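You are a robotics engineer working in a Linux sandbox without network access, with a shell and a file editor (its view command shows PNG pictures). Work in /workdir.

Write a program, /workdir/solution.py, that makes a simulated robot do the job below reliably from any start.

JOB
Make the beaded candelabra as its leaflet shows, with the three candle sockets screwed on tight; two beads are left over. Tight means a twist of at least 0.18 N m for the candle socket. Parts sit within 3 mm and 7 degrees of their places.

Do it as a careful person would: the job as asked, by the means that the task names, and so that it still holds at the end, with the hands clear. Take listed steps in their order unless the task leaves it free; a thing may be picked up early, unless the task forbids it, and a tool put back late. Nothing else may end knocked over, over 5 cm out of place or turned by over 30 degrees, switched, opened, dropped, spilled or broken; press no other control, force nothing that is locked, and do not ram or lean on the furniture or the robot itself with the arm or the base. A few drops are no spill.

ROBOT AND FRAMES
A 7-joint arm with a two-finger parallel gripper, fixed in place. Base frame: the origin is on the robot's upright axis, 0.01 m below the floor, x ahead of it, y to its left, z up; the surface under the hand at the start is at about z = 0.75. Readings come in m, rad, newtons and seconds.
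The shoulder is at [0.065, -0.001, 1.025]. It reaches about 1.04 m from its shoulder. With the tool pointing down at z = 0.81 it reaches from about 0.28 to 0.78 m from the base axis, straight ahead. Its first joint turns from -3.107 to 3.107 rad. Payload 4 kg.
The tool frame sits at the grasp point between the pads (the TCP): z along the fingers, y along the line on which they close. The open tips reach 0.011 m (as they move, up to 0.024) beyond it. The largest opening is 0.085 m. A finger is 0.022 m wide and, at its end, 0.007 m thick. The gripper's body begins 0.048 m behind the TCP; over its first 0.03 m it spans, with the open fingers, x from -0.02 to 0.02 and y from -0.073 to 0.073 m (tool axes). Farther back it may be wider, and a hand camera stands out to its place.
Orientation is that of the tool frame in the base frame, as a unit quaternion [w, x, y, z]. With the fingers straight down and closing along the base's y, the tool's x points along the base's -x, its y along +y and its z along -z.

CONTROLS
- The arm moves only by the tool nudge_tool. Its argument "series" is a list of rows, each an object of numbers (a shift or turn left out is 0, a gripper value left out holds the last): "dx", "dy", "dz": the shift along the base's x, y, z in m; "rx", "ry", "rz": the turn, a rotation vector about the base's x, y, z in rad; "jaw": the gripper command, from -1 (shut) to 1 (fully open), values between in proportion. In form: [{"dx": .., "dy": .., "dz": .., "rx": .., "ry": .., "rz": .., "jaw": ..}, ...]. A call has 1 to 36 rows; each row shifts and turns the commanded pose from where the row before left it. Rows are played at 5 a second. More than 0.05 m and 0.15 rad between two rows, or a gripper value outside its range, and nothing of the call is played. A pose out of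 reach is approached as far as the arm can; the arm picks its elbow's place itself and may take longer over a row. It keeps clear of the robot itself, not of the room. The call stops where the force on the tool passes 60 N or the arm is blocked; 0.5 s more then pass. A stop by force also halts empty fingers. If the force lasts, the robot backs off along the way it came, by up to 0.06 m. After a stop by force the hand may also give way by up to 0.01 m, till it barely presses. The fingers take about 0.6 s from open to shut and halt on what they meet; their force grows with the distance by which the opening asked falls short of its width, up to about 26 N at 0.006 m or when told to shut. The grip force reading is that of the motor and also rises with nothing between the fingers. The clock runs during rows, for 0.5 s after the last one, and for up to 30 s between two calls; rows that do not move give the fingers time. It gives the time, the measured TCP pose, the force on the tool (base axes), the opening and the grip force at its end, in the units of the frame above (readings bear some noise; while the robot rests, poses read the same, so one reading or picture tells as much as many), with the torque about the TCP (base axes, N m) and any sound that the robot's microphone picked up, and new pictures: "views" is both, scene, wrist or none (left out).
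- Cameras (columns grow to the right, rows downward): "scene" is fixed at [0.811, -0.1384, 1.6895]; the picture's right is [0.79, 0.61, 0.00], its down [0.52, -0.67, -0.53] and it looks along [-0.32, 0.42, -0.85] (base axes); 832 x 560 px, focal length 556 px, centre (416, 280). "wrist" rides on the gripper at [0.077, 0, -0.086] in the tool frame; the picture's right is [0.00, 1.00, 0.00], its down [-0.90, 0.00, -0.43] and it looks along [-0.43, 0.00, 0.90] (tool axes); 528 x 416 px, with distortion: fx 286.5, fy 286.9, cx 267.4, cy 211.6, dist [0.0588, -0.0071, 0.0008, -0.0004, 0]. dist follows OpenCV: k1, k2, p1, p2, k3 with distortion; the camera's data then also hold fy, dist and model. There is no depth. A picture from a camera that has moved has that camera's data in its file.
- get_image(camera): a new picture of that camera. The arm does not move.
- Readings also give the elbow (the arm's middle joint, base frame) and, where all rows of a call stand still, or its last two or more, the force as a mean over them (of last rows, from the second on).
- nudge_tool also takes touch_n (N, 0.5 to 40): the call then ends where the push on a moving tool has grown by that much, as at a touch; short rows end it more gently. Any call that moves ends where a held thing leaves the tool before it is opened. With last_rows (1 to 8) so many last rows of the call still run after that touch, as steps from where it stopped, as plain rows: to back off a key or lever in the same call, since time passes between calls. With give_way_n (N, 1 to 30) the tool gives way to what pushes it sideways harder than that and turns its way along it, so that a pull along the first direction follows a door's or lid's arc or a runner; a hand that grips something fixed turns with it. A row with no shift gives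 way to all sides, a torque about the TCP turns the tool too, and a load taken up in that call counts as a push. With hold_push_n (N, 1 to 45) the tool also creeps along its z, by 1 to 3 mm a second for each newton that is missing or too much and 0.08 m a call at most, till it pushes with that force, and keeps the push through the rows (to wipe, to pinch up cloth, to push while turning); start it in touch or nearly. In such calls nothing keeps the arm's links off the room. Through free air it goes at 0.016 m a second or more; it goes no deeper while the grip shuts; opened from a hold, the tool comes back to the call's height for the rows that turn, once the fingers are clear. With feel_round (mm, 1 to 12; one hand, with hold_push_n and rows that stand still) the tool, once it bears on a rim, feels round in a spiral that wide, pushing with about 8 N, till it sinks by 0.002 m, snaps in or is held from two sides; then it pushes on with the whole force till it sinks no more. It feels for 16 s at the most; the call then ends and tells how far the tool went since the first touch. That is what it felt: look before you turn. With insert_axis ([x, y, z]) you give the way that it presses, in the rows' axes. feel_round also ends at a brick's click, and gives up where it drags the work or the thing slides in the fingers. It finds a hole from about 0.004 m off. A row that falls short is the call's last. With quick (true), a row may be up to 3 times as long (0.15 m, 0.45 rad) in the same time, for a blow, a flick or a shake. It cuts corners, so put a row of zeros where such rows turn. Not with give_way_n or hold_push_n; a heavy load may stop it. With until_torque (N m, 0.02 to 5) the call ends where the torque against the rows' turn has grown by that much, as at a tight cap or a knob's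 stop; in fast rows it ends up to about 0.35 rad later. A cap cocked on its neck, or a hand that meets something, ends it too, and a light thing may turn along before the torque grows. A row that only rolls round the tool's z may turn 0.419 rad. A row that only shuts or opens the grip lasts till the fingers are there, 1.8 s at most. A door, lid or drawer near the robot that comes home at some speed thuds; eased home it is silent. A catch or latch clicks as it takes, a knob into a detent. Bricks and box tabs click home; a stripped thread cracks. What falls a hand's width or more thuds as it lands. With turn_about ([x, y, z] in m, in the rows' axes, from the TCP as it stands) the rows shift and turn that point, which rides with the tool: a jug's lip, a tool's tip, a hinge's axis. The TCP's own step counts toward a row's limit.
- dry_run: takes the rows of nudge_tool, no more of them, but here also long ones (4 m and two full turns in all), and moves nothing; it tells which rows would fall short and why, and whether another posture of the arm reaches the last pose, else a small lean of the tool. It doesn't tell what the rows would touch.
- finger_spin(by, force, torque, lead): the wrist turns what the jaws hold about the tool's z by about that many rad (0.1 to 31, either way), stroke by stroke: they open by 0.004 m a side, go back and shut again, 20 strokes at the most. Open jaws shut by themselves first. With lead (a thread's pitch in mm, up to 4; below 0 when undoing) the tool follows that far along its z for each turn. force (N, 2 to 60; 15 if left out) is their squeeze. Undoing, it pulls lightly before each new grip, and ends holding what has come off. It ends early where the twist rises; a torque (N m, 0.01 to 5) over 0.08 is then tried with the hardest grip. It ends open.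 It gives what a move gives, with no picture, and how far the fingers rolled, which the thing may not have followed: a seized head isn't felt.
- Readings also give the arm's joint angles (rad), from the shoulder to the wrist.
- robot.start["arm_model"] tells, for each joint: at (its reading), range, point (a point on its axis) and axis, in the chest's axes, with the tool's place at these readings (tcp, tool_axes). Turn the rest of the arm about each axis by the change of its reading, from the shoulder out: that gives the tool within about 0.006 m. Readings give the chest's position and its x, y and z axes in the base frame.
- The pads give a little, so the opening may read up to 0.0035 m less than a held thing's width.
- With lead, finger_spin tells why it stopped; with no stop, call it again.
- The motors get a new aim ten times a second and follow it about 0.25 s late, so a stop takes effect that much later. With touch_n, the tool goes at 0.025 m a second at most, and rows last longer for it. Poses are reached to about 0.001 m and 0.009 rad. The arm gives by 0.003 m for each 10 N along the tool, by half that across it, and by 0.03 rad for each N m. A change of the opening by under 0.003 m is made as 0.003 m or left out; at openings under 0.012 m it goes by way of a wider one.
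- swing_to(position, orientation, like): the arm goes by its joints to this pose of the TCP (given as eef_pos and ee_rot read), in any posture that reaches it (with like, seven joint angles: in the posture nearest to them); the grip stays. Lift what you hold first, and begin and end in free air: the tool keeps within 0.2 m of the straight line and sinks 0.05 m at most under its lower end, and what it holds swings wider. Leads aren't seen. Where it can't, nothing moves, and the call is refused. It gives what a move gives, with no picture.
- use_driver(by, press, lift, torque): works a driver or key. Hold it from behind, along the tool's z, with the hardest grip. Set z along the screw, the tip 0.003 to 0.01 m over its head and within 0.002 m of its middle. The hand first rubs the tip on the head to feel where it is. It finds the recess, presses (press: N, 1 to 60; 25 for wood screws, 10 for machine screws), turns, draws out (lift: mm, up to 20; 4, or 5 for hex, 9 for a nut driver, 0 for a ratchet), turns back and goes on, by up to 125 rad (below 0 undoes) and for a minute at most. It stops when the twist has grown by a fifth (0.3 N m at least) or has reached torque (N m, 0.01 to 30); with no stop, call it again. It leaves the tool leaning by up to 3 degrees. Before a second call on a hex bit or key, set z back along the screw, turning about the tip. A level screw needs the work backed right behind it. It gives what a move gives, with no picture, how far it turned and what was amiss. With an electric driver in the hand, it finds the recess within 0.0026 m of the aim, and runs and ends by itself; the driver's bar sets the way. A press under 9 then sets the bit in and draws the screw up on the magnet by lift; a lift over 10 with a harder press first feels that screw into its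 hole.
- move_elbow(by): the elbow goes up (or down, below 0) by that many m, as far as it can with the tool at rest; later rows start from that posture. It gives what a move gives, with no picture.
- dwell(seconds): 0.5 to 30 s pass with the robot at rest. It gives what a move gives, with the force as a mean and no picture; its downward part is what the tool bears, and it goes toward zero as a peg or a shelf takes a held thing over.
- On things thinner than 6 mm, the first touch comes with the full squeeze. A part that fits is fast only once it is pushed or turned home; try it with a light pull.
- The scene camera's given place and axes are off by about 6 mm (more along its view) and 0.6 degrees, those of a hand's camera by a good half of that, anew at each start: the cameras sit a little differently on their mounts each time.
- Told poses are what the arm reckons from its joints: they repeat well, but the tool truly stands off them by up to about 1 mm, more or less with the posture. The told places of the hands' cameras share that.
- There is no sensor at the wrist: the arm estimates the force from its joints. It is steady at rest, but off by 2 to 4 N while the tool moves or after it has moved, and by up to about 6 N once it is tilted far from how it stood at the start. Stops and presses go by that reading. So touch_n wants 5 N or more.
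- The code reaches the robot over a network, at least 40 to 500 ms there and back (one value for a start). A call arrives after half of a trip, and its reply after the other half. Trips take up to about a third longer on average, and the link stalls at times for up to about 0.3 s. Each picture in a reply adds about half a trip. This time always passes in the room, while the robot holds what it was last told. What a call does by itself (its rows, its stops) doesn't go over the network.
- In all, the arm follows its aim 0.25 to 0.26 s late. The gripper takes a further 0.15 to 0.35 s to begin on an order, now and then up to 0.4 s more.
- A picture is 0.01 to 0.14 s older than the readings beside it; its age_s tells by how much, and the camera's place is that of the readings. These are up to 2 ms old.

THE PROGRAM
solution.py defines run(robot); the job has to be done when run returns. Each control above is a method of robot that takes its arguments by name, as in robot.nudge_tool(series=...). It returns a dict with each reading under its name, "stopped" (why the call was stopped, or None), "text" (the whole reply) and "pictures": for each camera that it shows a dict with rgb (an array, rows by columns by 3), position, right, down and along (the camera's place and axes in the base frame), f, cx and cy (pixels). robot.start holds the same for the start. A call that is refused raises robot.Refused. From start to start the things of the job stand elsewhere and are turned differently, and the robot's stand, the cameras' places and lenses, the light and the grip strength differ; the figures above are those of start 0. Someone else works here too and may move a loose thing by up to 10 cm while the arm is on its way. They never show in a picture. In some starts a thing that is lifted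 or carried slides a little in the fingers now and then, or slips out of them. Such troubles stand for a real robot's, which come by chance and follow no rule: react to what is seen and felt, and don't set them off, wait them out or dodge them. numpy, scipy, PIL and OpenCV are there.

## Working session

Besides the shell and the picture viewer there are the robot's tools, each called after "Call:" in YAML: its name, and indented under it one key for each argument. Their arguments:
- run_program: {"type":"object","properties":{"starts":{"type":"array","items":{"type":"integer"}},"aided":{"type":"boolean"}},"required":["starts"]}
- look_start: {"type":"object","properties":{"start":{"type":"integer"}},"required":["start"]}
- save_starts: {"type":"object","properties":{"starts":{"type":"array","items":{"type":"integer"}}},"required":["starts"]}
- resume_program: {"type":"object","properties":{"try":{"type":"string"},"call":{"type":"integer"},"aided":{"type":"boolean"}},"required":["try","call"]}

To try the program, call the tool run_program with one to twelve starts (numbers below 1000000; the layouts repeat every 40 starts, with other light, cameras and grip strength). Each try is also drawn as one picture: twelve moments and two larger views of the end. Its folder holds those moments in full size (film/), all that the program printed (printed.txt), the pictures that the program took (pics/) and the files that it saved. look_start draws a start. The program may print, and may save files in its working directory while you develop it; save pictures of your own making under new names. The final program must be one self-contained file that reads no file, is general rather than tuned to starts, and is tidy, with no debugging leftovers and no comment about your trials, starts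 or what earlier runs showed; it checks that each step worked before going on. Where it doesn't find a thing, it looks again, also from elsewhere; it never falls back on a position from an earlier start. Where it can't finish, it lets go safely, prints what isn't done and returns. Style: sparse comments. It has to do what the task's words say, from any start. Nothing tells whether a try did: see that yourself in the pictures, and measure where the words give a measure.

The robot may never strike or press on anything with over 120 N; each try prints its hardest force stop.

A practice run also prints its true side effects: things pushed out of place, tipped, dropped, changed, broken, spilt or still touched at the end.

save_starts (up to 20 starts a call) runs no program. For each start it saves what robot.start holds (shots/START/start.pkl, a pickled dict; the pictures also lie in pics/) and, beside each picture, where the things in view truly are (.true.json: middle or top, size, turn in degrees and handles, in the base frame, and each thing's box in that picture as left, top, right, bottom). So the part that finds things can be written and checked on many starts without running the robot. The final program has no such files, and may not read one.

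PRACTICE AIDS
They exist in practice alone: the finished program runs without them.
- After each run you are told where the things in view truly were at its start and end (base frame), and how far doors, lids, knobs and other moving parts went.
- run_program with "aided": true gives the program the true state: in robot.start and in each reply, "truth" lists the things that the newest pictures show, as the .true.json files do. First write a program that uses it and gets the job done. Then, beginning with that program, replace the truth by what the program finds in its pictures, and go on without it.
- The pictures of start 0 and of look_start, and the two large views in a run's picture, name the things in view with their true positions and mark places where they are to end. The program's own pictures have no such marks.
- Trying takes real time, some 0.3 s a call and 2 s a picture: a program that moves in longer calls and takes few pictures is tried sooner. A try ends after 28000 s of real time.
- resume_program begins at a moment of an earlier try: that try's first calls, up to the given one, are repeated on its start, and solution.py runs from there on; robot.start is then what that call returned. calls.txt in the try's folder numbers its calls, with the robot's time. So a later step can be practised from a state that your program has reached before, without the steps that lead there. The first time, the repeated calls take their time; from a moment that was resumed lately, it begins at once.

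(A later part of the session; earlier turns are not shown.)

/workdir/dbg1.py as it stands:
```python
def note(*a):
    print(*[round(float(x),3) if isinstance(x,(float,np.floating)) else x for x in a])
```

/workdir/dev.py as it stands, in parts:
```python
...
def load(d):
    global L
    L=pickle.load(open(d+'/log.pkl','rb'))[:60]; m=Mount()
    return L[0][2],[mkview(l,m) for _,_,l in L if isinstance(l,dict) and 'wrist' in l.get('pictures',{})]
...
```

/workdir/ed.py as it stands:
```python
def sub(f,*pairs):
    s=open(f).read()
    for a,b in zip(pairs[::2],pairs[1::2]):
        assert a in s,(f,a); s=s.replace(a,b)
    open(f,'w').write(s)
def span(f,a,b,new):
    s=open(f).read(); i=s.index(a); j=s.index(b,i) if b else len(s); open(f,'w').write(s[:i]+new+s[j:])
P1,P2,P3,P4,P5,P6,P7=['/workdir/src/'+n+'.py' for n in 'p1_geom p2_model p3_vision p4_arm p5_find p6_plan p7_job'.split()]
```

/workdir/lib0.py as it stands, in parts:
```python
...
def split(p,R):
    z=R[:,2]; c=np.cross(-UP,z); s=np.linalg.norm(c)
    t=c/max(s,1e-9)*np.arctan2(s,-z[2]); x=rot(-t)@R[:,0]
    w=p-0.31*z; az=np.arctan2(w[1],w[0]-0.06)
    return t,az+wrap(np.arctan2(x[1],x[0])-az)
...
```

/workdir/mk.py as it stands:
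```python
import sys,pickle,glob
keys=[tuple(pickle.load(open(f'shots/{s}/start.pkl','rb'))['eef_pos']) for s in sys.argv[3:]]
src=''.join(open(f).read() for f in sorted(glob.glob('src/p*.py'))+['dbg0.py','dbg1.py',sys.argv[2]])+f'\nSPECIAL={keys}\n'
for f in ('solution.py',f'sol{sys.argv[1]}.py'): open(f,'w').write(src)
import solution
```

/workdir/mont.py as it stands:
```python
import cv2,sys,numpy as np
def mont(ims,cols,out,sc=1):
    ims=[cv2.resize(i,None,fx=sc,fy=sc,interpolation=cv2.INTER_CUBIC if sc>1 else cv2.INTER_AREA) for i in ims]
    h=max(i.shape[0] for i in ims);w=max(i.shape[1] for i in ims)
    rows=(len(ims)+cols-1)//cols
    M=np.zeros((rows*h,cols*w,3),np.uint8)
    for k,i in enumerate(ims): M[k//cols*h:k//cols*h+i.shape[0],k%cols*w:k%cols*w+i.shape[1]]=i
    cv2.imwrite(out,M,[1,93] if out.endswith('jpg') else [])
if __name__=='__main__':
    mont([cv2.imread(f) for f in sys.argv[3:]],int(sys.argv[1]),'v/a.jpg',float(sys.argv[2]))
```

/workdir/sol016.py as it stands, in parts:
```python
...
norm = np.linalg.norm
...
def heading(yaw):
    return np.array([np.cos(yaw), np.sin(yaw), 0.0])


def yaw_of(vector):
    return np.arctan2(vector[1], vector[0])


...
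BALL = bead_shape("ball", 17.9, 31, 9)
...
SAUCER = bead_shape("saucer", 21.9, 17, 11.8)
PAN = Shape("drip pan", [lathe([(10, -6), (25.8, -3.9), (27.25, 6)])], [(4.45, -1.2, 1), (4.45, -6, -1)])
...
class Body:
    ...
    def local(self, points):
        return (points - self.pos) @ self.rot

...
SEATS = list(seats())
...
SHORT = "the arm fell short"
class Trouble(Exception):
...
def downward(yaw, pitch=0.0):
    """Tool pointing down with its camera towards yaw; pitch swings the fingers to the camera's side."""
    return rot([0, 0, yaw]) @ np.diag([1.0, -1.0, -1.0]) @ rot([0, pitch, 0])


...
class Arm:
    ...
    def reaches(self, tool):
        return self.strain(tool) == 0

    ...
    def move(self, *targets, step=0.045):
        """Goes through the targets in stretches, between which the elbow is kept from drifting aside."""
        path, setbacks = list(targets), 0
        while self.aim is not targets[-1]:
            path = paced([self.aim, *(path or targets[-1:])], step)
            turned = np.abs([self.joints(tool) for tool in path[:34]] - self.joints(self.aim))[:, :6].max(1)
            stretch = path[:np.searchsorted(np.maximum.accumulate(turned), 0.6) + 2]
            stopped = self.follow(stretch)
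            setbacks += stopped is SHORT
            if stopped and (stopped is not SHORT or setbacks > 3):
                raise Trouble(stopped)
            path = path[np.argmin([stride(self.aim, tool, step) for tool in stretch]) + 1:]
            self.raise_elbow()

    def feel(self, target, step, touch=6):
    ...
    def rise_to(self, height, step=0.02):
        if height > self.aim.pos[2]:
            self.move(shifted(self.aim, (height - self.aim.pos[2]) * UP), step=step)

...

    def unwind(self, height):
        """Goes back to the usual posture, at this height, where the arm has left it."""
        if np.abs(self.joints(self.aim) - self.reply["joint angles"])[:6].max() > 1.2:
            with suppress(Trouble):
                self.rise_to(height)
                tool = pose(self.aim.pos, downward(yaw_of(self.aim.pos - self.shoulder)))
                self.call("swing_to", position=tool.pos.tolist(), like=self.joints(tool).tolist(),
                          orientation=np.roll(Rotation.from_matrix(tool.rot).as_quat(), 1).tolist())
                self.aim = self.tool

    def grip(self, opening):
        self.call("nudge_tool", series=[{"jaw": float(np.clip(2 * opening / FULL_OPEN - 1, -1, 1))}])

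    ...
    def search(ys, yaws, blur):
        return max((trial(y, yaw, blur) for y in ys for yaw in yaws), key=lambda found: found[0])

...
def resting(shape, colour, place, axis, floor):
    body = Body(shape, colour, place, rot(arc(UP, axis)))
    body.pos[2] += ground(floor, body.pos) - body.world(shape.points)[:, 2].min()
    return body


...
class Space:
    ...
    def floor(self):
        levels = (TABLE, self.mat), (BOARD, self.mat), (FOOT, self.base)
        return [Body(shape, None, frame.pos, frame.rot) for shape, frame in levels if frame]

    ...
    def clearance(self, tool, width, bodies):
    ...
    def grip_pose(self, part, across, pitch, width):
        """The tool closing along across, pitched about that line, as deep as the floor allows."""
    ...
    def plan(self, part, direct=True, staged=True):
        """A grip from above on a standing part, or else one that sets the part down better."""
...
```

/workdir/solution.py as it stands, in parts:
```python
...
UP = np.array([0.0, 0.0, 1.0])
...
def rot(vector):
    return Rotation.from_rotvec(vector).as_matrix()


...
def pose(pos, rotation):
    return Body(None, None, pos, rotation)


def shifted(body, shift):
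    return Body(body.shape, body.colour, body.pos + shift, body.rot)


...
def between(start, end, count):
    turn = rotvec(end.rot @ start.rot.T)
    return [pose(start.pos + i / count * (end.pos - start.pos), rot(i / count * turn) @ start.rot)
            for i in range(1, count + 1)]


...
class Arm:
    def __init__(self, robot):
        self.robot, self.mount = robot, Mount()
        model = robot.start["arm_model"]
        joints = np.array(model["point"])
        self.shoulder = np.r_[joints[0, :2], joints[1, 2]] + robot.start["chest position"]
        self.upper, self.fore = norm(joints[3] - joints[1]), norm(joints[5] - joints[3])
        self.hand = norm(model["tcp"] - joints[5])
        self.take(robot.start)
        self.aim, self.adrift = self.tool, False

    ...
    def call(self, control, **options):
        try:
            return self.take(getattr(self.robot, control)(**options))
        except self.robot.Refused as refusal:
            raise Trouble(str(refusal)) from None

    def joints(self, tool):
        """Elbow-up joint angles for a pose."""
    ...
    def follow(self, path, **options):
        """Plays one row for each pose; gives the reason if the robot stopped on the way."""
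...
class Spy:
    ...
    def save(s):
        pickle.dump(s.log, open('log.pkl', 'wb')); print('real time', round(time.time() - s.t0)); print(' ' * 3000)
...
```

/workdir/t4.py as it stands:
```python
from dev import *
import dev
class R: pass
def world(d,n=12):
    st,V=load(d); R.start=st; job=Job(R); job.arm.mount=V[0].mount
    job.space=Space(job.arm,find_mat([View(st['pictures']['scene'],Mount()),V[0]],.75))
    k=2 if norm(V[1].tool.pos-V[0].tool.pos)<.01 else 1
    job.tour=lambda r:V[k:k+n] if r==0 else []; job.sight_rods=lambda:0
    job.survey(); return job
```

```bash
cd /workdir && grep '^Q' runs/016*/printed.txt | cut -c1-170; ls runs | tail -30
```

```text
Q home [ 0.99  0.27 -0.01  1.5   0.11  1.3   0.  ] [0.1269, 0.0919, 1.4299] [0.324 0.357 1.06 ]
Q end [ 1.57  0.39  0.43  1.35 -0.24  1.52 -2.92] [0.0661, 0.163, 1.4131] [0.155 0.433 1.061]
Q elbow [ 1.57  0.39  0.43  1.35 -0.24  1.52 -2.91] [0.0661, 0.163, 1.4131] [0.155 0.433 1.061]
Q home [1.   0.27 0.01 1.5  0.1  1.3  0.  ] [0.125, 0.0909, 1.4301] [0.324 0.357 1.061]
Q end [ 1.58  0.39  0.45  1.36 -0.24  1.52 -2.91] [0.0641, 0.1621, 1.4129] [0.156 0.433 1.061]
Q swing [ 1.29  0.38  0.01  1.35 -0.09  1.49 -3.05] [0.107, 0.1471, 1.416] [0.156 0.433 1.061]
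Q home [1.01 0.27 0.02 1.5  0.09 1.3  0.  ] [0.1239, 0.0911, 1.431] [0.324 0.356 1.061]
Q end [ 1.58  0.39  0.45  1.36 -0.25  1.52 -2.91] [0.064, 0.1628, 1.413] [0.156 0.433 1.061]
Q roll [ 1.54  0.41  0.36  1.32 -0.19  1.55 -2.56] [0.071, 0.1691, 1.4101] [0.156 0.433 1.061]
Q home [ 1.18  0.61 -0.02  1.14  0.11  1.21 -0.01] [0.1553, 0.2188, 1.371] [0.306 0.555 1.014]
Q end [ 1.58  1.03  0.4   0.32 -0.44  2.02 -3.06] [0.061, 0.3611, 1.2412] [0.059 0.607 1.014]
Q elbow [ 1.58  1.03  0.39  0.32 -0.43  2.02 -3.06] [0.0619, 0.3609, 1.241] [0.059 0.607 1.013]
Q home [ 1.17  0.6  -0.04  1.15  0.13  1.2  -0.01] [0.157, 0.217, 1.3718] [0.306 0.554 1.014]
Q end [ 1.58  1.02  0.38  0.32 -0.41  2.02 -3.06] [0.062, 0.361, 1.242] [0.059 0.606 1.014]
Q swing [ 1.58  1.02  0.37  0.32 -0.41  2.01 -3.07] [0.062, 0.361, 1.242] [0.059 0.607 1.014]
Q home [ 1.18  0.6  -0.03  1.14  0.12  1.21 -0.01] [0.1563, 0.219, 1.3711] [0.307 0.554 1.013]
Q end [ 1.58  1.03  0.42  0.3  -0.46  2.03 -3.06] [0.061, 0.363, 1.2372] [0.059 0.607 1.012]
Q roll [ 1.56  1.06 -0.04  0.23  0.01  2.06 -2.75] [0.07, 0.3679, 1.229] [0.059 0.606 1.012]
Q home [ 0.87  0.   -0.02  2.    0.09  0.7   0.01] [0.0651, -0.003, 1.4463] [0.336 0.315 1.036]
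Q end [ 1.35  0.62  0.24  1.14 -0.16  1.85 -2.97] [0.1199, 0.2371, 1.3669] [0.183 0.401 1.035]
Q elbow [ 1.34  0.62  0.23  1.14 -0.16  1.85 -2.97] [0.1199, 0.2371, 1.3669] [0.183 0.401 1.035]
Q home [ 0.86  0.   -0.04  2.    0.1   0.7  -0.  ] [0.0639, -0.0041, 1.4458] [0.335 0.315 1.036]
Q end [ 1.35  0.61  0.24  1.14 -0.15  1.85 -2.97] [0.1191, 0.237, 1.3679] [0.184 0.401 1.036]
Q swing [ 1.24  0.61  0.03  1.13 -0.07  1.84 -3.06] [0.143, 0.2269, 1.3692] [0.184 0.4   1.037]
Q home [ 0.8   0.   -0.09  2.    0.1   0.7  -0.  ] [0.0649, -0.0031, 1.4459] [0.336 0.316 1.036]
Q end [ 1.33  0.61  0.2   1.14 -0.14  1.85 -2.98] [0.1232, 0.2351, 1.3681] [0.183 0.401 1.036]
Q roll [ 1.39  0.61  0.13  1.14  0.02  1.84 -2.7 ] [0.1088, 0.2371, 1.3691] [0.182 0.401 1.036]
012_start1
013_start0
013_start14
013_start16
013_start29
013_start31
013_start5
014_start0
014_start1
014_start10
014_start14
014_start26
014_start30
014_start31
014_start34
014_start5
014_start9
015_start12
015_start13
015_start2
015_start23
015_start25
015_start3
015_start32
015_start37
015_start4
015_start6
015_start7
015_start8
016_start12
```

```bash
cd /workdir && export OMP_NUM_THREADS=1 OPENBLAS_NUM_THREADS=1; cat slim.py; ls runs/015_start12; cat > t23.py <<'E'
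import pickle,sys,numpy as np,glob,os
np.set_printoptions(suppress=True,precision=2,linewidth=200)
d=sys.argv[1]; L=pickle.load(open(d+'/slim.pkl','rb'))
for i in eval(sys.argv[2]):
    n,k,l=L[i]
    if isinstance(l,str): print(i,n,l); continue
    print(i,n[:5],len(k.get('series',[])),np.array(l['eef_pos']),np.array(l['joint angles']),np.round(l['elbow'],3).tolist(),(l['stopped'] or '')[:150])
E
python slim.py runs/015* runs/014* 2>&1 | tail -3; python t23.py runs/015_start12 'range(378,402)'
```

```text
import pickle,glob,os
for f in sorted(glob.glob('runs/*/log.pkl')):
    o=f.replace('log.pkl','slim.pkl')
    if not os.path.exists(o):
        L=pickle.load(open(f,'rb'))
        try: pickle.dump([(n,k,{a:b for a,b in l.items() if a!='pictures'} if isinstance(l,dict) else l) for n,k,l in L],open(o,'wb'))
        except Exception as e: print(f,e)
calls.txt
film
film.png
log.pkl
pics
printed.txt
slim.pkl
solution.py
runs/003_start1/log.pkl too many values to unpack (expected 3)
runs/004_start1/log.pkl too many values to unpack (expected 3)
runs/005_start1/log.pkl too many values to unpack (expected 3)
378 nudge 1 [0.41 0.27 1.05] [ 1.07 -0.08  0.44  2.17 -0.04  0.35  0.12] [0.05, -0.031, 1.444] 
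379 nudge 6 [0.57 0.09 1.05] [ 0.18  0.3   0.48  1.76 -0.94  1.06  1.69] [0.187, 0.017, 1.426] 
380 nudge 1 [0.57 0.09 1.05] [ 0.18  0.3   0.48  1.76 -0.94  1.06  1.69] [0.186, 0.017, 1.426] 
381 nudge 7 [0.55 0.02 0.97] [ 0.6   0.39  0.8   1.77 -0.46  0.87  0.56] [0.2, 0.087, 1.412] 
382 move_ 0 [0.55 0.02 0.97] [ 0.49  0.36  0.63  1.76 -0.37  0.84  0.47] [0.197, 0.065, 1.417] 
383 nudge 6 [0.63 0.01 1.01] [ 0.94  0.52  1.05  1.76 -0.21  0.53 -0.43] [0.192, 0.166, 1.388] 
384 move_ 0 [0.63 0.01 1.01] [ 0.6   0.39  0.5   1.75  0.39  0.55 -0.95] [0.197, 0.086, 1.413] 
385 nudge 1 [0.63 0.01 1.01] [ 0.6   0.39  0.5   1.75  0.39  0.55 -0.95] [0.197, 0.086, 1.413] 
386 nudge 4 [ 0.59 -0.04  1.03] [ 0.19  0.42  0.33  1.41 -0.04  1.16 -0.49] [0.233, 0.028, 1.407] 
387 nudge 1 [ 0.59 -0.04  1.03] [ 0.2   0.42  0.33  1.41 -0.04  1.16 -0.49] [0.233, 0.028, 1.408] 
388 nudge 10 [ 0.44 -0.02  1.  ] [ 0.4   0.23  0.58  1.78 -0.14  1.17 -1.77] [0.155, 0.034, 1.433] 
389 nudge 1 [ 0.44 -0.02  1.  ] [ 0.4   0.23  0.58  1.78 -0.14  1.17 -1.77] [0.155, 0.034, 1.433] 
390 nudge 21 [0.54 0.22 1.04] [ 0.3   0.41 -0.1   1.39 -0.06  1.18  0.54] [0.221, 0.044, 1.411] 
391 nudge 1 [0.54 0.22 1.04] [ 0.3   0.41 -0.1   1.39 -0.06  1.18  0.53] [0.22, 0.043, 1.412] 
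392 nudge 9 [0.3  0.35 1.03] [ 1.57  0.33  0.69  1.59 -0.07  1.28 -1.22] [0.067, 0.14, 1.422] 
393 nudge 2 [0.25 0.35 1.03] [ 1.8   0.32  0.78  1.63 -0.03  1.29 -1.63] [0.036, 0.135, 1.423] 
394 nudge 1 [0.25 0.35 1.03] [ 1.8   0.32  0.78  1.63 -0.03  1.3  -1.62] [0.036, 0.136, 1.422] 
395 nudge 7 [0.25 0.35 1.03] [ 1.79  0.32  0.78  1.63 -0.03  1.3  -1.62] [0.036, 0.136, 1.423] stopped in row 1: the arm was blocked (arm near the robot's body); the commanded pose is now the measured one
396 nudge 8 [0.25 0.35 1.03] [ 1.79  0.32  0.78  1.63 -0.03  1.3  -1.62] [0.036, 0.136, 1.422] stopped in row 1: the arm was blocked (arm near the robot's body); the commanded pose is now the measured one
397 nudge 8 [0.25 0.35 1.03] [ 1.79  0.32  0.78  1.63 -0.03  1.3  -1.62] [0.036, 0.136, 1.422] stopped in row 1: the arm was blocked (arm near the robot's body); the commanded pose is now the measured one
398 nudge 8 [0.25 0.35 1.03] [ 1.79  0.32  0.78  1.63 -0.03  1.3  -1.62] [0.036, 0.136, 1.422] stopped in row 1: the arm was blocked (arm near the robot's body); the commanded pose is now the measured one
399 nudge 8 [0.25 0.35 1.03] [ 1.79  0.32  0.78  1.63 -0.03  1.3  -1.62] [0.036, 0.136, 1.422] stopped in row 1: the arm was blocked (arm near the robot's body); the commanded pose is now the measured one
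400 nudge 8 [0.25 0.35 1.03] [ 1.79  0.32  0.78  1.63 -0.03  1.3  -1.62] [0.036, 0.136, 1.422] stopped in row 1: the arm was blocked (arm near the robot's body); the commanded pose is now the measured one
401 nudge 8 [0.25 0.35 1.03] [ 1.79  0.32  0.78  1.63 -0.03  1.3  -1.62] [0.036, 0.136, 1.422] stopped in row 1: the arm was blocked (arm near the robot's body); the commanded pose is now the measured one
```

```bash
cd /workdir && export OMP_NUM_THREADS=1 OPENBLAS_NUM_THREADS=1; cat > t24.py <<'E'
import pickle,sys,numpy as np,glob,os
from scipy.spatial.transform import Rotation as Ro
np.set_printoptions(suppress=True,precision=3,linewidth=200)
def fk(m,q):
    R=np.eye(3);t=np.zeros(3)
    for a,p,ax,qq in zip(m['at'],np.array(m['point']),np.array(m['axis']),q):
        r=Ro.from_rotvec(ax*(qq-a)).as_matrix(); t=t+R@(p-r@p); R=R@r
    return t+R@np.array(m['tcp']),R
if __name__=='__main__':
  for d in sorted(glob.glob(sys.argv[1])):
    L=pickle.load(open(d+'/slim.pkl','rb')); L=[l for n,k,l in L if isinstance(l,dict)]
    E=np.array([l['elbow'] for l in L]); Q=np.array([l['joint angles'] for l in L]); Z=np.array([l['eef_pos'][2] for l in L])
    D=np.hypot(E[:,0]+.06,E[:,1]-.14); i=D[3:].argmin()+3
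    c=(Q[:,0]>1.3)&(Q[:,2]>.3); on=c&~np.r_[False,c[:-1]]
    print(d[5:],'min',D[i].round(3),i,E[i],Q[i].round(2),'n',on.sum(),Z[on].round(2),'maxq3',np.abs(Q[:,2]).max().round(2))
E
python t24.py 'runs/01[345]*'; grep -n "swing" runs/016*/printed.txt | head -8 | cut -c1-150; grep -B1 -n "Q swing" runs/016*/printed.txt | cut -c1-120;  grep -B3 -n "Q swing" runs/016*/printed.txt | cut -c1-120 | head -4
```

```text
013_start0 min 0.102 4 [0.042 0.139 1.422] [ 1.74  0.33  0.6   1.74  0.44  0.61 -1.  ] n 9 [1.05 0.85 0.99 0.84 0.99 0.85 0.99 1.04 1.04] maxq3 1.9
013_start14 min 0.104 486 [0.044 0.141 1.421] [ 1.73  0.34  0.39  1.69  0.58  0.71 -1.18] n 16 [1.03 0.98 0.84 0.78 0.99 0.98 1.05 1.03 1.05 1.05 1.03 1.05 1.03 1.05 1.03 1.05] maxq3 1.28
013_start16 min 0.114 3 [0.048 0.177 1.406] [ 1.67  0.44  0.02  1.53  0.76  1.02 -1.53] n 13 [1.03 0.83 0.83 0.83 0.97 0.83 0.83 0.84 0.84 0.97 0.83 0.81 0.89] maxq3 0.96
013_start29 min 0.107 95 [0.047 0.131 1.424] [ 1.72  0.31  0.82  1.79  0.29  0.56 -0.82] n 4 [1.05 0.98 1.06 0.85] maxq3 0.94
013_start31 min 0.3 3 [ 0.146 -0.078  1.43 ] [ 2.28 -0.29  2.16  1.44  0.24  1.53  3.04] n 1 [1.09] maxq3 2.16
013_start5 min 0.116 30 [0.056 0.143 1.421] [ 1.64  0.34  0.6   1.73  0.32  0.55 -0.78] n 5 [1.05 1.05 1.03 1.05 1.03] maxq3 0.65
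014_start0 min 0.096 580 [0.036 0.133 1.423] [ 1.8   0.32  0.68  1.74  0.38  0.62 -0.93] n 10 [1.06 0.85 0.89 0.84 0.84 0.85 0.84 0.83 1.06 1.05] maxq3 1.06
014_start1 min 0.107 174 [0.046 0.153 1.416] [ 1.7   0.37  0.54  1.5   0.02  1.34 -1.68] n 20 [1.03 1.   0.92 1.04 1.   0.84 1.04 1.   0.84 1.03 0.99 0.84 0.99 0.84 0.85 0.96 0.84 0.9  1.04 1.  ] maxq3 1.16
014_start10 min 0.096 910 [0.035 0.128 1.425] [ 1.82  0.3   0.77  1.84  0.36  0.49 -0.85] n 26 [1.05 0.84 0.83 1.04 0.84 1.04 1.04 1.04 1.03 1.02 1.04 1.04 1.04 1.03 1.02 1.04 1.02 1.04 1.02 1.04 1.02 1.04 1.04 1.04 1.03 1.02] maxq3 0.99
014_start14 min 0.105 275 [0.044 0.152 1.417] [ 1.72  0.36  0.52  1.67  0.52  0.75 -1.21] n 8 [0.84 0.82 1.05 0.93 1.03 0.85 1.05 1.04] maxq3 1.02
014_start26 min 0.162 26 [0.102 0.136 1.421] [ 1.34  0.33  1.24  1.75 -0.12  1.25 -1.43] n 3 [1.08 1.05 1.03] maxq3 2.74
014_start30 min 0.106 137 [0.042 0.171 1.409] [ 1.72  0.41  0.76  1.67  0.21  0.69 -0.86] n 8 [1.06 0.85 0.84 0.84 0.84 1.04 0.99 0.85] maxq3 0.83
014_start31 min 0.125 140 [0.053 0.087 1.436] [ 1.73  0.2   0.6   1.93  0.56  0.71 -1.26] n 13 [1.09 1.03 0.84 0.83 0.83 0.83 1.03 1.03 0.84 0.84 0.86 1.03 1.03] maxq3 2.16
014_start34 min 0.163 25 [0.088 0.071 1.439] [ 1.32  0.17  1.24  1.86  0.04  1.19 -1.41] n 2 [1.03 1.05] maxq3 1.3
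014_start5 min 0.124 4 [0.064 0.147 1.419] [ 1.59  0.35  0.62  1.72  0.4   0.61 -0.97] n 2 [1.06 0.89] maxq3 0.92
014_start9 min 0.122 384 [0.048 0.084 1.437] [ 1.8   0.19  0.76  1.93  0.6   0.62 -1.17] n 6 [1.06 0.85 0.98 0.85 1.03 1.05] maxq3 0.91
015_start12 min 0.096 395 [0.036 0.136 1.423] [ 1.79  0.32  0.78  1.63 -0.03  1.3  -1.62] n 14 [1.03 1.   0.84 0.84 0.98 0.85 0.92 0.85 0.85 0.96 0.84 0.9  1.05 1.03] maxq3 1.05
015_start13 min 0.106 102 [0.046 0.147 1.419] [ 1.71  0.35  0.58  1.69  0.45  0.68 -1.05] n 6 [0.84 1.04 0.84 0.99 0.85 0.85] maxq3 0.99
015_start2 min 0.104 4 [0.044 0.14  1.421] [ 1.73  0.34  0.38  1.7   0.61  0.74 -1.25] n 6 [1.06 1.06 0.81 0.84 0.83 1.03] maxq3 0.94
015_start23 min 0.167 234 [0.098 0.087 1.435] [ 1.23  0.22  0.72  1.95 -0.16  1.03 -2.02] n 0 [] maxq3 1.14
015_start25 min 0.146 435 [0.086 0.138 1.422] [ 1.42  0.34  0.21  1.7   0.65  0.68 -1.19] n 6 [0.84 0.83 0.83 0.98 0.83 0.82] maxq3 0.92
015_start3 min 0.11 3 [0.048 0.162 1.413] [ 1.68  0.39  0.39  1.57  0.48  0.86 -0.87] n 10 [1.05 0.85 0.84 0.83 0.83 0.79 0.84 0.92 0.85 0.83] maxq3 0.96
015_start32 min 0.097 276 [0.035 0.121 1.427] [ 1.84  0.28  0.93  1.72 -0.03  1.24 -1.53] n 9 [1.03 0.99 1.03 0.99 0.83 0.83 0.97 1.02 0.99] maxq3 1.1
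015_start37 min 0.145 24 [0.081 0.106 1.431] [ 1.47  0.24  1.4   1.85 -0.04  1.22 -1.42] n 1 [1.03] maxq3 1.4
015_start4 min 0.11 194 [0.049 0.154 1.416] [ 1.68  0.37  0.44  1.65  0.55  0.77 -1.22] n 11 [1.05 0.84 0.83 0.84 1.02 0.79 0.84 0.84 0.84 0.83 1.02] maxq3 0.95
015_start6 min 0.141 361 [0.08  0.158 1.414] [ 1.48  0.38  0.44  1.67  0.48  0.62 -1.03] n 7 [1.05 0.84 0.78 0.83 0.97 0.84 1.04] maxq3 1.91
015_start7 min 0.11 3 [0.047 0.164 1.412] [ 1.68  0.4   0.2   1.54  0.59  0.96 -1.07] n 11 [1.03 1.04 0.85 0.84 0.85 0.99 0.99 0.86 0.85 0.85 0.84] maxq3 1.08
015_start8 min 0.101 4 [0.041 0.146 1.419] [ 1.74  0.35  0.4   1.68  0.61  0.83 -1.35] n 16 [1.05 1.03 0.84 0.83 0.83 0.83 0.99 1.02 0.84 0.84 0.84 0.83 1.03 1.01 1.05 1.03] maxq3 0.88
2:  #2 swing 0  t=8.9 p=[0.3242, 0.3566, 1.0605] F=[0.4, -0.4, 0.4] w=0.0853   real=3.9
14:  #11 swing 0  t=29.4 p=[0.3244, 0.3567, 1.0611] F=[0.3, -0.4, 0.7] w=0.0853   real=4.9
24:  #19 swing 0  t=41.6 p=[0.1558, 0.4331, 1.061] F=[1.9, -1.3, -0.7] w=0.0853   real=1.0
25:Q swing [ 1.29  0.38  0.01  1.35 -0.09  1.49 -3.05] [0.107, 0.1471, 1.416] [0.156 0.433 1.061]
26:  #20 swing 0  t=51.3 p=[0.3243, 0.3565, 1.061] F=[1.1, 1.3, 0.1] w=0.0853   real=5.2
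38:  #29 swing 0  t=71.3 p=[0.3063, 0.555, 1.0141] F=[0.2, -0.6, -0.3] w=0.0853   real=4.5
50:  #38 swing 0  t=93.0 p=[0.3061, 0.5545, 1.0135] F=[0.5, 0.3, -1.2] w=0.0853   real=5.1
60:  #46 swing 0  t=104.9 p=[0.0587, 0.6066, 1.0137] F=[0.7, 0.3, 0.1] w=0.0853   real=0.5
24-  #19 swing 0  t=41.6 p=[0.1558, 0.4331, 1.061] F=[1.9, -1.3, -0.7] w=0.0853   real=1.0
25:Q swing [ 1.29  0.38  0.01  1.35 -0.09  1.49 -3.05] [0.107, 0.1471, 1.416] [0.156 0.433 1.061]
--
60-  #46 swing 0  t=104.9 p=[0.0587, 0.6066, 1.0137] F=[0.7, 0.3, 0.1] w=0.0853   real=0.5
61:Q swing [ 1.58  1.02  0.37  0.32 -0.41  2.01 -3.07] [0.062, 0.361, 1.242] [0.059 0.607 1.014]
--
96-  #73 swing 0  t=168.7 p=[0.1842, 0.4002, 1.0367] F=[1.1, 0.5, 0.8] w=0.0853   real=0.8
97:Q swing [ 1.24  0.61  0.03  1.13 -0.07  1.84 -3.06] [0.143, 0.2269, 1.3692] [0.184 0.4   1.037]
22-  #18 nudge 4  t=39.6 p=[0.1557, 0.4332, 1.0607] F=[-0.2, 0.4, -0.2] w=0.0853   real=0.7
23-Q end [ 1.58  0.39  0.45  1.36 -0.24  1.52 -2.91] [0.0641, 0.1621, 1.4129] [0.156 0.433 1.061]
24-  #19 swing 0  t=41.6 p=[0.1558, 0.4331, 1.061] F=[1.9, -1.3, -0.7] w=0.0853   real=1.0
25:Q swing [ 1.29  0.38  0.01  1.35 -0.09  1.49 -3.05] [0.107, 0.1471, 1.416] [0.156 0.433 1.061]
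```

```bash
cd /workdir && sed -n '393,398p' runs/015_start12/calls.txt | cut -c1-200; cat > exp6.py <<'E'
def run(r):
    robot=Spy(r); robot.cut=140
    if 'arm_model' not in r.start: r.start['arm_model']=MODEL
    arm=Arm(robot)
    def q(tag): print('Q',tag,np.round(arm.reply['joint angles'],2),arm.reply['elbow'],arm.tool.pos,arm.reply['stopped'])
    def swing(tool,like):
        try: arm.call("swing_to", position=tool.pos.tolist(), like=list(map(float,like)), orientation=np.roll(Rotation.from_matrix(tool.rot).as_quat(), 1).tolist())
        except Trouble as t: print('Q refused',t)
        arm.aim=arm.tool
    q('begin'); T=arm.tool; J=arm.reply['joint angles']
    def up():
        arm.follow(between(arm.aim,shifted(arm.aim,.03*UP),2)); q('up')
    def tryit(tag,t,n=3):
        arm.follow(between(arm.aim,t,n)); q(tag)
    swing(T,arm.joints(T)); q('swing'); up()
    swing(T,J); q('back'); up()
    swing(T,J); q('back'); tryit('pitch',pose(arm.aim.pos,arm.aim.rot@rot([0,.3,0])))
    swing(T,J); q('back'); tryit('roll',pose(arm.aim.pos,rot(.4*UP)@arm.aim.rot))
    swing(T,J); q('back'); tryit('cw',pose(arm.aim.pos,rot(-.4*UP)@arm.aim.rot))
    swing(T,J); q('back'); R=rot(-.2*UP); tryit('turn',pose(arm.shoulder+R@(arm.aim.pos-arm.shoulder),R@arm.aim.rot))
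    robot.save()
E
python mk.py 017 exp6.py; python - <<'E'
import pickle,numpy as np
m=pickle.load(open('/workdir/runs/015_start12/slim.pkl','rb'))[0][2]['arm_model']
open('/workdir/solution.py','a').write('\nMODEL='+repr({k:np.array(v).tolist() for k,v in m.items()})+'\n')
E
tail -2 solution.py | cut -c1-300
```

```text
393 944.6 s nudge_tool
394 945.5 s nudge_tool
395 946.4 s nudge_tool
396 947.2 s nudge_tool
397 948.0 s nudge_tool
398 948.8 s nudge_tool

MODEL={'at': [0.48049, 0.25133, -0.26878, 1.41284, 0.06615, 1.48737, 2.39529], 'range': [[-3.05433, 3.05433], [-2.19911, 2.19911], [-3.05433, 3.05433], [0.03491, 2.53073], [-3.05433, 3.05433], [-2.04204, 2.04204], [-3.05433, 3.05433]], 'point': [[0.06, 0.0, -0.1284], [0.0625, -0.0048, 0.0], [0.1118,
```

Call:
resume_program:
  try: "015_start12"
  call: 395
  aided: true

```text
start 12: the program ran to its end; ended at 967 s after 12 calls; force stops 0; side effects: none; picture: runs/017_start12/film.png
truly, at the start (base frame, m): teal saucer bead middle [0.226, 0.55, 0.76], turned -50.0 degrees; pink ball bead middle [0.384, 0.484, 0.768], turned -50.0 degrees; cream barrel bead middle [0.138, 0.444, 0.771], turned -129.0 degrees; drip pan middle [0.623, 0.226, 0.758], turned 143.0 degrees; purple barrel bead middle [0.156, 0.526, 0.771], turned 159.0 degrees; cream saucer bead middle [0.172, 0.378, 0.76], turned -120.0 degrees; teal ball bead middle [0.335, 0.54, 0.768], turned -50.0 degrees; pink saucer bead middle [0.258, 0.483, 0.76], turned -39.0 degrees; cream ball bead middle [0.325, 0.434, 0.768], turned -50.0 degrees; drip pan middle [0.653, -0.02, 0.756], turned 43.0 degrees; teal saucer bead middle [0.216, 0.44, 0.76], turned -50.0 degrees; pink ball bead middle [0.273, 0.62, 0.768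], turned 139.0 degrees; cream barrel bead middle [0.207, 0.336, 0.771], turned -50.0 degrees; drip pan middle [0.527, 0.087, 0.758], turned 68.0 degrees; candle socket middle [0.296, 0.194, 0.765], turned 37.0 degrees; candle socket middle [0.55, 0.289, 0.765], turned 41.0 degrees
truly, at the end (base frame, m): teal saucer bead middle [0.502, 0.234, 0.782], turned 170.0 degrees; pink ball bead middle [0.392, 0.362, 0.807], turned 37.0 degrees; cream barrel bead middle [0.502, 0.233, 0.842], turned -151.0 degrees; purple barrel bead middle [0.448, 0.298, 0.793], turned 154.0 degrees; cream saucer bead middle [0.447, 0.298, 0.82], turned 106.0 degrees; teal ball bead middle [0.447, 0.298, 0.845], turned 175.0 degrees; pink saucer bead middle [0.447, 0.298, 0.869], turned -171.0 degrees; cream ball bead middle [0.447, 0.298, 0.894], turned -61.0 degrees; drip pan middle [0.503, 0.234, 0.867], turned 6.0 degrees; teal saucer bead middle [0.393, 0.363, 0.782], turned 15.0 degrees; pink ball bead middle [0.502, 0.233, 0.807], turned 10.0 degrees; cream barrel bead middle [0.392, 0.363, 0.842], turned 22.0 degrees; drip pan middle [0.392, 0.363, 0.867], turned 88.0 degrees; candle socket middle [0.392, 0.363, 0.884], turned 54.0 degrees; candle socket middle [0.55, 0.289, 0.765], turned 40.0 degrees; candle socket middle [0.541, 0.002, 0.765], turned -55.0 degrees
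```

```bash
cd /workdir && grep -E "^Q|swing" runs/017_start12/printed.txt | cut -c1-230
```

```text
Q begin [ 1.79  0.32  0.78  1.63 -0.03  1.3  -1.62] [0.0359, 0.1359, 1.4231] [0.251 0.354 1.03 ] stopped in row 1: the arm was blocked (arm near the robot's body); the commanded pose is now the measured one
  #1 swing 0  t=949.2 p=[0.2514, 0.3543, 1.0301] F=[0.4, -0.1, -1.6] w=0.0853  {'stops so far': 1} real=1.5
Q swing [ 1.22  0.28 -0.    1.6   0.2   1.32 -1.87] [0.105, 0.1079, 1.429] [0.251 0.354 1.03 ] None
Q up [ 1.22  0.25 -0.    1.54  0.2   1.4  -1.86] [0.1009, 0.097, 1.4319] [0.25  0.354 1.06 ] None
  #3 swing 0  t=953.1 p=[0.2506, 0.3542, 1.0305] F=[1.3, 0.3, 0.8] w=0.0853  {'stops so far': 1} real=1.6
Q back [ 1.77  0.32  0.75  1.62 -0.02  1.3  -1.63] [0.0401, 0.135, 1.423] [0.251 0.354 1.03 ] None
Q up [ 1.78  0.3   0.75  1.55  0.    1.39 -1.64] [0.041, 0.1251, 1.426] [0.25  0.355 1.061] None
  #5 swing 0  t=955.4 p=[0.2505, 0.3549, 1.0302] F=[0.8, 1.1, 0.1] w=0.0853  {'stops so far': 1} real=0.7
Q back [ 1.77  0.32  0.74  1.62 -0.01  1.3  -1.64] [0.0401, 0.1351, 1.4229] [0.251 0.355 1.03 ] None
Q pitch [ 1.67  0.37  0.36  1.59  0.35  1.39 -2.01] [0.051, 0.1551, 1.4159] [0.251 0.355 1.031] None
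  #7 swing 0  t=959.5 p=[0.2504, 0.3539, 1.0304] F=[0.1, 0.3, -0.9] w=0.0853  {'stops so far': 1} real=1.1
Q back [ 1.78  0.32  0.75  1.63 -0.02  1.3  -1.64] [0.039, 0.134, 1.4229] [0.25  0.354 1.03 ] None
Q roll [ 1.74  0.24  0.66  1.7   0.05  1.2  -1.31] [0.0489, 0.1029, 1.4331] [0.251 0.353 1.031] None
  #9 swing 0  t=962.6 p=[0.2509, 0.3538, 1.0306] F=[0.6, 0.4, -0.7] w=0.0853  {'stops so far': 1} real=1.0
Q back [ 1.78  0.32  0.75  1.62 -0.02  1.3  -1.63] [0.0391, 0.1341, 1.423] [0.251 0.354 1.031] None
Q cw [ 1.68  0.36  0.68  1.56 -0.04  1.39 -2.  ] [0.05, 0.1519, 1.4171] [0.251 0.354 1.03 ] None
  #11 swing 0  t=965.7 p=[0.2505, 0.3537, 1.03] F=[0.8, 0.6, 0.2] w=0.0853  {'stops so far': 1} real=1.2
Q back [ 1.78  0.32  0.75  1.63 -0.02  1.3  -1.64] [0.039, 0.1347, 1.4229] [0.251 0.354 1.03 ] None
Q turn [ 1.61  0.33  0.82  1.63 -0.04  1.3  -1.61] [0.0609, 0.1411, 1.421] [0.318 0.309 1.03 ] None
```

```bash
cd /workdir && python - <<'E'
import pickle,glob,re,collections
C=collections.Counter()
for f in sorted(glob.glob('runs/*/slim.pkl')):
    for n,k,l in pickle.load(open(f,'rb')):
        t=l if isinstance(l,str) else l.get('text','')
        for line in t.split('\n'):
            if re.search("body|reach|short|block|limit",line): C[(n[:5],re.sub(r'[-\d.]+','#',line)[:190])]+=1
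for a,b in C.most_common(): print(b,a)
E
sed -n '570,582p' runs/015_start25/printed.txt | cut -c1-170; echo; sed -n '478,503p' runs/015_start12/printed.txt | grep -v '^  #' | cut -c1-220; echo; sed -n '460,485p' runs/015_start6/printed.txt | grep -v '^  #'| cut -c1-220
```

```text
  #428 nudge 1 {'views': 'wrist'} t=1089.8 p=[0.5042, 0.4211, 0.9884] F=[1.8, 0.6, 0.1] w=0.0851   real=0.7
  #429 nudge 2  t=1091.3 p=[0.5673, 0.3639, 0.9883] F=[1.0, 1.7, -0.1] w=0.0851   real=0.8
  #430 nudge 1 {'views': 'wrist'} t=1092.1 p=[0.5671, 0.364, 0.9881] F=[1.0, 1.6, 0.1] w=0.0851   real=0.8
  #431 nudge 2  t=1093.2 p=[0.6295, 0.3068, 0.9879] F=[1.5, 2.0, -0.8] w=0.0851   real=0.6
  #432 nudge 1 {'views': 'wrist'} t=1094.0 p=[0.6303, 0.3065, 0.988] F=[0.3, 2.0, 0.0] w=0.0851   real=0.7
sighted [-0.02  -0.017  0.38 ] [0.77, 0.87, 0.84, 0.99, 0.99, 0.9]
gap gold socket 0.809 [ 0.019 -0.027 -0.291]
===== 1 gold drip pan
Trying again: the gold drip pan cannot be reached
  #433 nudge 1  t=1095.2 p=[0.6305, 0.3063, 0.9936] F=[-0.5, 0.9, -0.7] w=0.0851   real=0.7
  #434 nudge 9  t=1097.7 p=[0.4952, 0.4357, 1.0301] F=[1.8, 1.1, 1.6] w=0.0851   real=1.3
  #435 nudge 6  t=1100.2 p=[0.3608, 0.4924, 1.0441] F=[1.7, 1.9, 1.1] w=0.0851   real=1.3
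  #436 nudge 1 {'views': 'wrist'} t=1101.8 p=[0.3595, 0.4922, 1.044] F=[2.3, 2.2, 0.9] w=0.0851   real=1.1

closed [-1.192  0.093 16.304] [-1.083 -0.086 16.303]
in hand [-0.186  0.    -0.147] 0.016 0.917
rod [-0.686 -0.032  0.   ] 0.707
enter (0, 0) False [ 0.326  0.044 -1.829] 9.172
gap gold drip pan 0.819 [0.007 0.107 0.008]
===== 2 gold socket
confirm gold socket [ -7.662 -10.838 -12.568] [ 0.669 -0.74   0.07 ] [0.23, 0.2]
Trying again: the gold socket is no longer where it was

sighted [-0.072  0.253 -0.131] [0.92, 0.97, 0.92, 0.99, 0.98, 0.95]
gap gold socket 0.856 [ 0.04   0.025 -0.046]
===== 2 gold drip pan
confirm gold drip pan [ 0.744 -0.878 -0.093] [ 0.329 -0.345  0.879] [0.94, 0.95]
plan gold drip pan [ 0.376 -0.105  0.004] [ 0.029  0.336 -0.942] 0.071 0.05 (array([ 0.22 , -0.12 ,  0.006]), 0.01)
confirm gold drip pan [-0.031 -0.011 -0.134] [ 0.33  -0.347  0.878] [0.94, 0.96, 0.94]
presence gold socket 0.0
Trying again: the gold socket is no longer where it wasTraceback (most recent call last):
  File "<stdin>", line 5, in <module>
AttributeError: 'tuple' object has no attribute 'get'
```

```bash
cd /workdir && python - <<'E'
import pickle,glob,re,collections
C=collections.Counter()
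for f in sorted(glob.glob('runs/01*/slim.pkl')):
    for n,k,l in pickle.load(open(f,'rb')):
        t=l if isinstance(l,str) else l.get('text','') if isinstance(l,dict) else ''
        for line in t.split('\n'):
            if re.search("body|reach|short|block|limit",line): C[(n[:5],re.sub(r'[-\d.]+','#',line)[:190])]+=1
for a,b in C.most_common(): print(b,a)
E
grep -n "socket" runs/015_start12/printed.txt | grep -v '^[0-9]*:  #' | head -30| cut -c1-200; echo; grep -n "socket" runs/015_start6/printed.txt | head -24| cut -c1-200;  grep -n "pan" runs/015_start25/printed.txt | tail -8| cut -c1-200
```

```text
1186 ('move_', 'out of reach, approached as far as the arm can: row #')
13 ('nudge', 'out of reach, approached as far as the arm can: row # (row #: joint # at its end (# is at the shoulder); short by # m and # rad)')
7 ('nudge', "stopped in row #: the arm was blocked (arm near the robot's body); the commanded pose is now the measured one")
5 ('nudge', "out of reach, approached as far as the arm can: row # (row #: the arm would meet the robot's body; short by # m and # rad)")
3 ('nudge', 'out of reach, approached as far as the arm can: row # (row #: joint #, # at its end (# is at the shoulder); short by # m and # rad)')
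39:    gold socket 0.904 [0.073 0.118 0.013] [-0.7    0.714  0.005] 3
41:    gold socket 0.893 [ 0.333 -0.138  0.014] [-0.572  0.82  -0.002] 2
42:    gold socket 0.746 [-0.019 -0.138  0.014] [-0.646  0.763  0.028] 1
387:===== 0 gold socket
394:confirm gold socket [ 0.02  -0.472  0.213] [-0.642  0.767  0.012] [0.96, 0.91]
395:plan gold socket [-0.018 -0.138  0.013] [ 0.383 -0.458 -0.802] 0.045 0.008 (array([ 0.22 , -0.   ,  0.019]), 0.0)
399:confirm gold socket [ 0.027  0.103 -0.002] [-0.645  0.764  0.016] [0.95, 0.91, 0.93]
411:plan gold socket [ 0.22  -0.     0.019] [ 0.  0. -1.] 0.045 0.05 None
418:confirm gold socket [-1.256 -0.212  0.289] [-0.  0.  1.] [0.89, 0.84]
449:gap gold socket 0.845 [0.046 0.064 0.049]
494:===== 2 gold socket
500:confirm gold socket [ -7.662 -10.838 -12.568] [ 0.669 -0.74   0.07 ] [0.23, 0.2]
501:Trying again: the gold socket is no longer where it was
541:Stopped: a step failed again and again. Not done: gold socket on rod 3, gold drip pan on rod 2, gold socket on rod 2.

43:    gold socket 0.941 [ 0.159 -0.13   0.014] [-0.006 -1.     0.01 ] 3
44:    gold socket 0.939 [ 0.133 -0.054  0.014] [-0.187  0.982  0.   ] 2
45:    gold socket 0.923 [ 0.303 -0.157  0.014] [0.945 0.326 0.002] 1
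412:===== 0 gold socket
418:confirm gold socket [ 3.295 -0.011 -0.01 ] [-0.005 -1.     0.019] [0.96, 0.88]
419:plan gold socket [ 0.161 -0.127  0.014] [ 0.004  0.717 -0.697] 0.045 0.039 (array([ 0.04 , -0.1  ,  0.019]), 0.01)
423:confirm gold socket [0.005 0.001 0.004] [-0.003 -1.     0.017] [0.96, 0.88, 0.94]
432:plan gold socket [ 0.04  -0.1    0.019] [ 0.  0. -1.] 0.045 0.05 None
438:confirm gold socket [ 0.462 -0.798  0.616] [0. 0. 1.] [0.91, 0.89]
470:gap gold socket 0.856 [ 0.04   0.025 -0.046]
482:presence gold socket 0.0
483:Trying again: the gold socket is no longer where it was
536:    gold socket 0.937 [ 0.136 -0.052  0.013] [-0.178  0.984 -0.013] 2
583:===== 2 gold socket
584:plan gold socket [ 0.302 -0.191  0.009] [ 0. -0. -1.] 0.045 0.05 None
592:confirm gold socket [-0.226  0.106  0.159] [-0.  0.  1.] [0.91, 0.76]
623:gap gold socket 0.844 [0.051 0.036 0.095]
670:===== 1 gold socket
676:confirm gold socket [-0.068  0.201  0.47 ] [-0.171  0.985  0.013] [0.98, 0.97]
677:plan gold socket [ 0.136 -0.052  0.014] [ 0.279 -0.114 -0.954] 0.045 0.023 (array([ 0.14 , -0.08 ,  0.014]), 1.58)
682:confirm gold socket [ 0.086 -0.042  0.048] [-0.168  0.986  0.015] [0.97, 0.98, 0.98]
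695:confirm gold socket [ 0.162  0.507 -0.899] [-0.342 -0.94   0.018] [0.99, 0.93]
696:plan gold socket [ 0.14  -0.08   0.014] [ 0.245  0.674 -0.697] 0.045 0.05 (array([ 0.14 , -0.08 ,  0.019]), 0.01)
699:confirm gold socket [-0.07   0.051  0.088] [-0.346 -0.938  0.015] [0.99, 0.92, 0.94]
577:===== 1 gold drip pan
578:Trying again: the gold drip pan cannot be reached
627:gap gold drip pan 0.093 [-0.004  0.001 10.415]
629:plan gold drip pan [0.344 0.141 0.004] [ 0.454 -0.084 -0.887] 0.071 0.032 (array([ 0.18 , -0.08 ,  0.006]), 0.0)
635:confirm gold drip pan [-0.457 -0.108  1.171] [-0. -0.  1.] [0.98, 0.99]
646:plan gold drip pan [ 0.18  -0.08   0.006] [ 0.  0. -1.] 0.071 0.019 None
652:confirm gold drip pan [0.803 0.424 0.129] [-0. -0.  1.] [0.93, 0.9]
669:gap gold drip pan 0.686 [-0.018  0.07   1.023]
```

```bash
cd /workdir && export OMP_NUM_THREADS=1 OPENBLAS_NUM_THREADS=1; python - <<'E'
from ed import *
sub(P4,'''            stopped = self.follow(stretch)
            setbacks += stopped is SHORT
            if stopped and (stopped is not SHORT or setbacks > 3):
                raise Trouble(stopped)
''','''            stopped = self.follow(stretch)
            if stopped and "robot's body" in self.reply["text"]:
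                stopped = self.swing(self.aim) or SHORT
            setbacks += stopped is SHORT
            if stopped and (stopped is not SHORT or setbacks > 3):
                raise Trouble(stopped)
''')
span(P4,'    def unwind(','    def grip(','''    def swing(self, tool):
        """Goes by the joints to a pose, in the usual posture."""
        stopped = self.call("swing_to", position=tool.pos.tolist(), like=self.joints(tool).tolist(),
                            orientation=np.roll(Rotation.from_matrix(tool.rot).as_quat(), 1).tolist())
        self.aim, self.adrift = self.tool if stopped else tool, False
        return stopped

    def unwind(self, height):
        """Goes back to the usual posture, at this height, where the arm has left it."""
        if np.abs(self.joints(self.aim) - self.reply["joint angles"])[:6].max() > 1.2:
            with suppress(Trouble):
                self.rise_to(height)
                self.swing(pose(self.aim.pos, downward(yaw_of(self.aim.pos - self.shoulder))))

''')
E
cat dev.py | head -30; sed -n '36,52p' runs/015_start25/printed.txt | grep -v '^  #'| cut -c1-200
cat > t25.py <<'E'
from t4 import *
job=world(sys.argv[1]); sp=job.space; arm=job.arm
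p=max((p for p in sp.loose if p.shape is PAN),key=lambda p:norm(p.pos[:2])); print(p.pos,p.axis,sp.mat.local(p.pos),norm((p.pos-arm.shoulder)[:2]),arm.shoulder)
sp.threaded=SEATS[:15]; sp.loose=[p]; print(sp.plan(p))
out=heading(yaw_of(p.pos-arm.shoulder)); across=np.cross(UP,out); sp.threaded=[]
for shape in (PAN,SAUCER,BALL):
  for dz in (-.002,0):
    q=resting(shape,'gold',p.pos,UP,sp.floor()); q.pos[2]+=dz; sp.loose=[q]; res=[]
    for pitch in np.arange(0,7)*-.16:
        t=sp.grip_pose(q,across,pitch,2*shape.radius)
        if t is None: res.append(None); continue
        r0=norm((q.pos-arm.shoulder)[:2])
        ok=[r for r in np.arange(.6,1.05,.005) if all(arm.reaches(shifted(t,(r-r0)*out-b*t.axis)) for b in (0,.03,.06))]
        res.append((round(max(ok),3),round(sp.clearance(t,2*shape.radius,sp.floor())*1000,1)))
    print(shape.name,dz,res)
E
python t25.py runs/015_start25 | tail -8
```

```text
import glob,pickle,json,time,sys
for f in sorted(glob.glob('/workdir/src/p*.py')): exec(compile(open(f).read(),f,'exec'))
from mont import mont
np.set_printoptions(suppress=True,precision=4,linewidth=200,legacy="1.25")
def q2R(q): return Rotation.from_quat([q[1],q[2],q[3],q[0]]).as_matrix()
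def mkview(l,mount): return View(l['pictures']['wrist'],mount,Body(None,None,l['eef_pos'],q2R(l['ee_rot'])),l['grip_width'])
def draw(view,bodies,sc=2,free=True):
    im=cv2.resize(view.rgb[...,::-1],None,fx=sc,fy=sc,interpolation=cv2.INTER_CUBIC)
    if free:
        c,_=cv2.findContours(cv2.resize(view.free,None,fx=sc,fy=sc).astype('u1'),cv2.RETR_LIST,cv2.CHAIN_APPROX_NONE); cv2.drawContours(im,c,-1,(255,0,0),1)
    for b in bodies:
        for P in (outline(b,view)[0],hole_outline(b,view)[0]):
            for p in (view.project(P)+.5)*sc-.5:
                if abs(p).max()<1e4: cv2.circle(im,(int(p[0]*16),int(p[1]*16)),12,(0,255,0),-1,cv2.LINE_AA,4)
    return im
def crop(view,bodies,r=None,out=300):
    b=bodies[0]; c=view.project(b.pos); r=r or int(0.04/norm(b.pos-view.pos)*290)
    sc=max(1,int(round(out/2/r))); im=draw(view,bodies,sc)
    return cv2.resize(cv2.getRectSubPix(im,(2*r*sc,2*r*sc),tuple(np.clip(c,0,[527,415])*sc)),(out,out))
exec(open('/workdir/dbg1.py').read())
def load(d):
    global L
    L=pickle.load(open(d+'/log.pkl','rb'))[:60]; m=Mount()
    return L[0][2],[mkview(l,m) for _,_,l in L if isinstance(l,dict) and 'wrist' in l.get('pictures',{})]
def ecrop(v,b,reach=3,out=260,txt=None):
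    c=v.project(b.pos); r=int(1.45*max(b.shape.radius,.018)/((b.pos-v.pos)@v.rot[:,2])*290)+2; sc=out/(2*r)
    M=np.array([[sc,0,out/2-sc*c[0]],[0,sc,out/2-sc*c[1]]]); im=cv2.warpAffine(v.rgb[...,::-1].copy(),M,(out,out),flags=cv2.INTER_CUBIC)
    for (P,N),col in ((outline(b,v),b.colour),(hole_outline(b,v),'dark')):
        px=v.project(P); ok=v.sees(px)
        if not ok.any(): continue
leaflet 0.463 [ 0.035  0.209 -0.01 ] -0.11
tray 0.426 [ 0.544  0.206 -0.   ] [0. 0. 0.]
base [0.05 0.22 0.22 0.82 0.82 0.82 0.82 0.82 0.82] [0.    0.045 0.001]
    gold socket 0.886 [ 0.384 -0.09   0.009] [-0.693  0.611  0.383] 3
    gold socket 0.871 [0.041 0.126 0.014] [0.8   0.6   0.019] 2
    gold socket 0.869 [ 0.226 -0.11   0.014] [ 0.265 -0.964 -0.017] 1
calibrated [ 3.672  2.045 -3.768  8.974  4.661 -3.077] [0.537 0.33  0.744] [0.568 0.363 0.745]
tray 0.426 [ 0.544  0.206 -0.   ] [0. 0. 0.]
base [0.05 0.22 0.22 0.82 0.82 0.82 0.82 0.82 0.82] [0.0002 0.0449 0.0007]
    gold socket 0.886 [ 0.384  -0.09    0.0089] [-0.693   0.6106  0.3834] 3
    gold socket 0.871 [0.0408 0.1259 0.0136] [0.7999 0.5999 0.0195] 2
    gold socket 0.869 [ 0.2259 -0.1098  0.0141] [ 0.2649 -0.9641 -0.0166] 1
calibrated [ 3.6724  2.0448 -3.7681  8.9739  4.661  -3.077 ] [0.5375 0.3305 0.7439] [0.5681 0.3633 0.7446]
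[0.887  0.2027 0.7481] [ 0. -0.  1.] [0.3443 0.1414 0.0041] 0.8513578908040647 [0.0601 0.0001 1.0249]
NoneTraceback (most recent call last):
  File "/workdir/t25.py", line 14, in <module>
    res.append((round(max(ok),3),round(sp.clearance(t,2*shape.radius,sp.floor())*1000,1)))
                      ~~~^^^^
ValueError: max() iterable argument is empty
```

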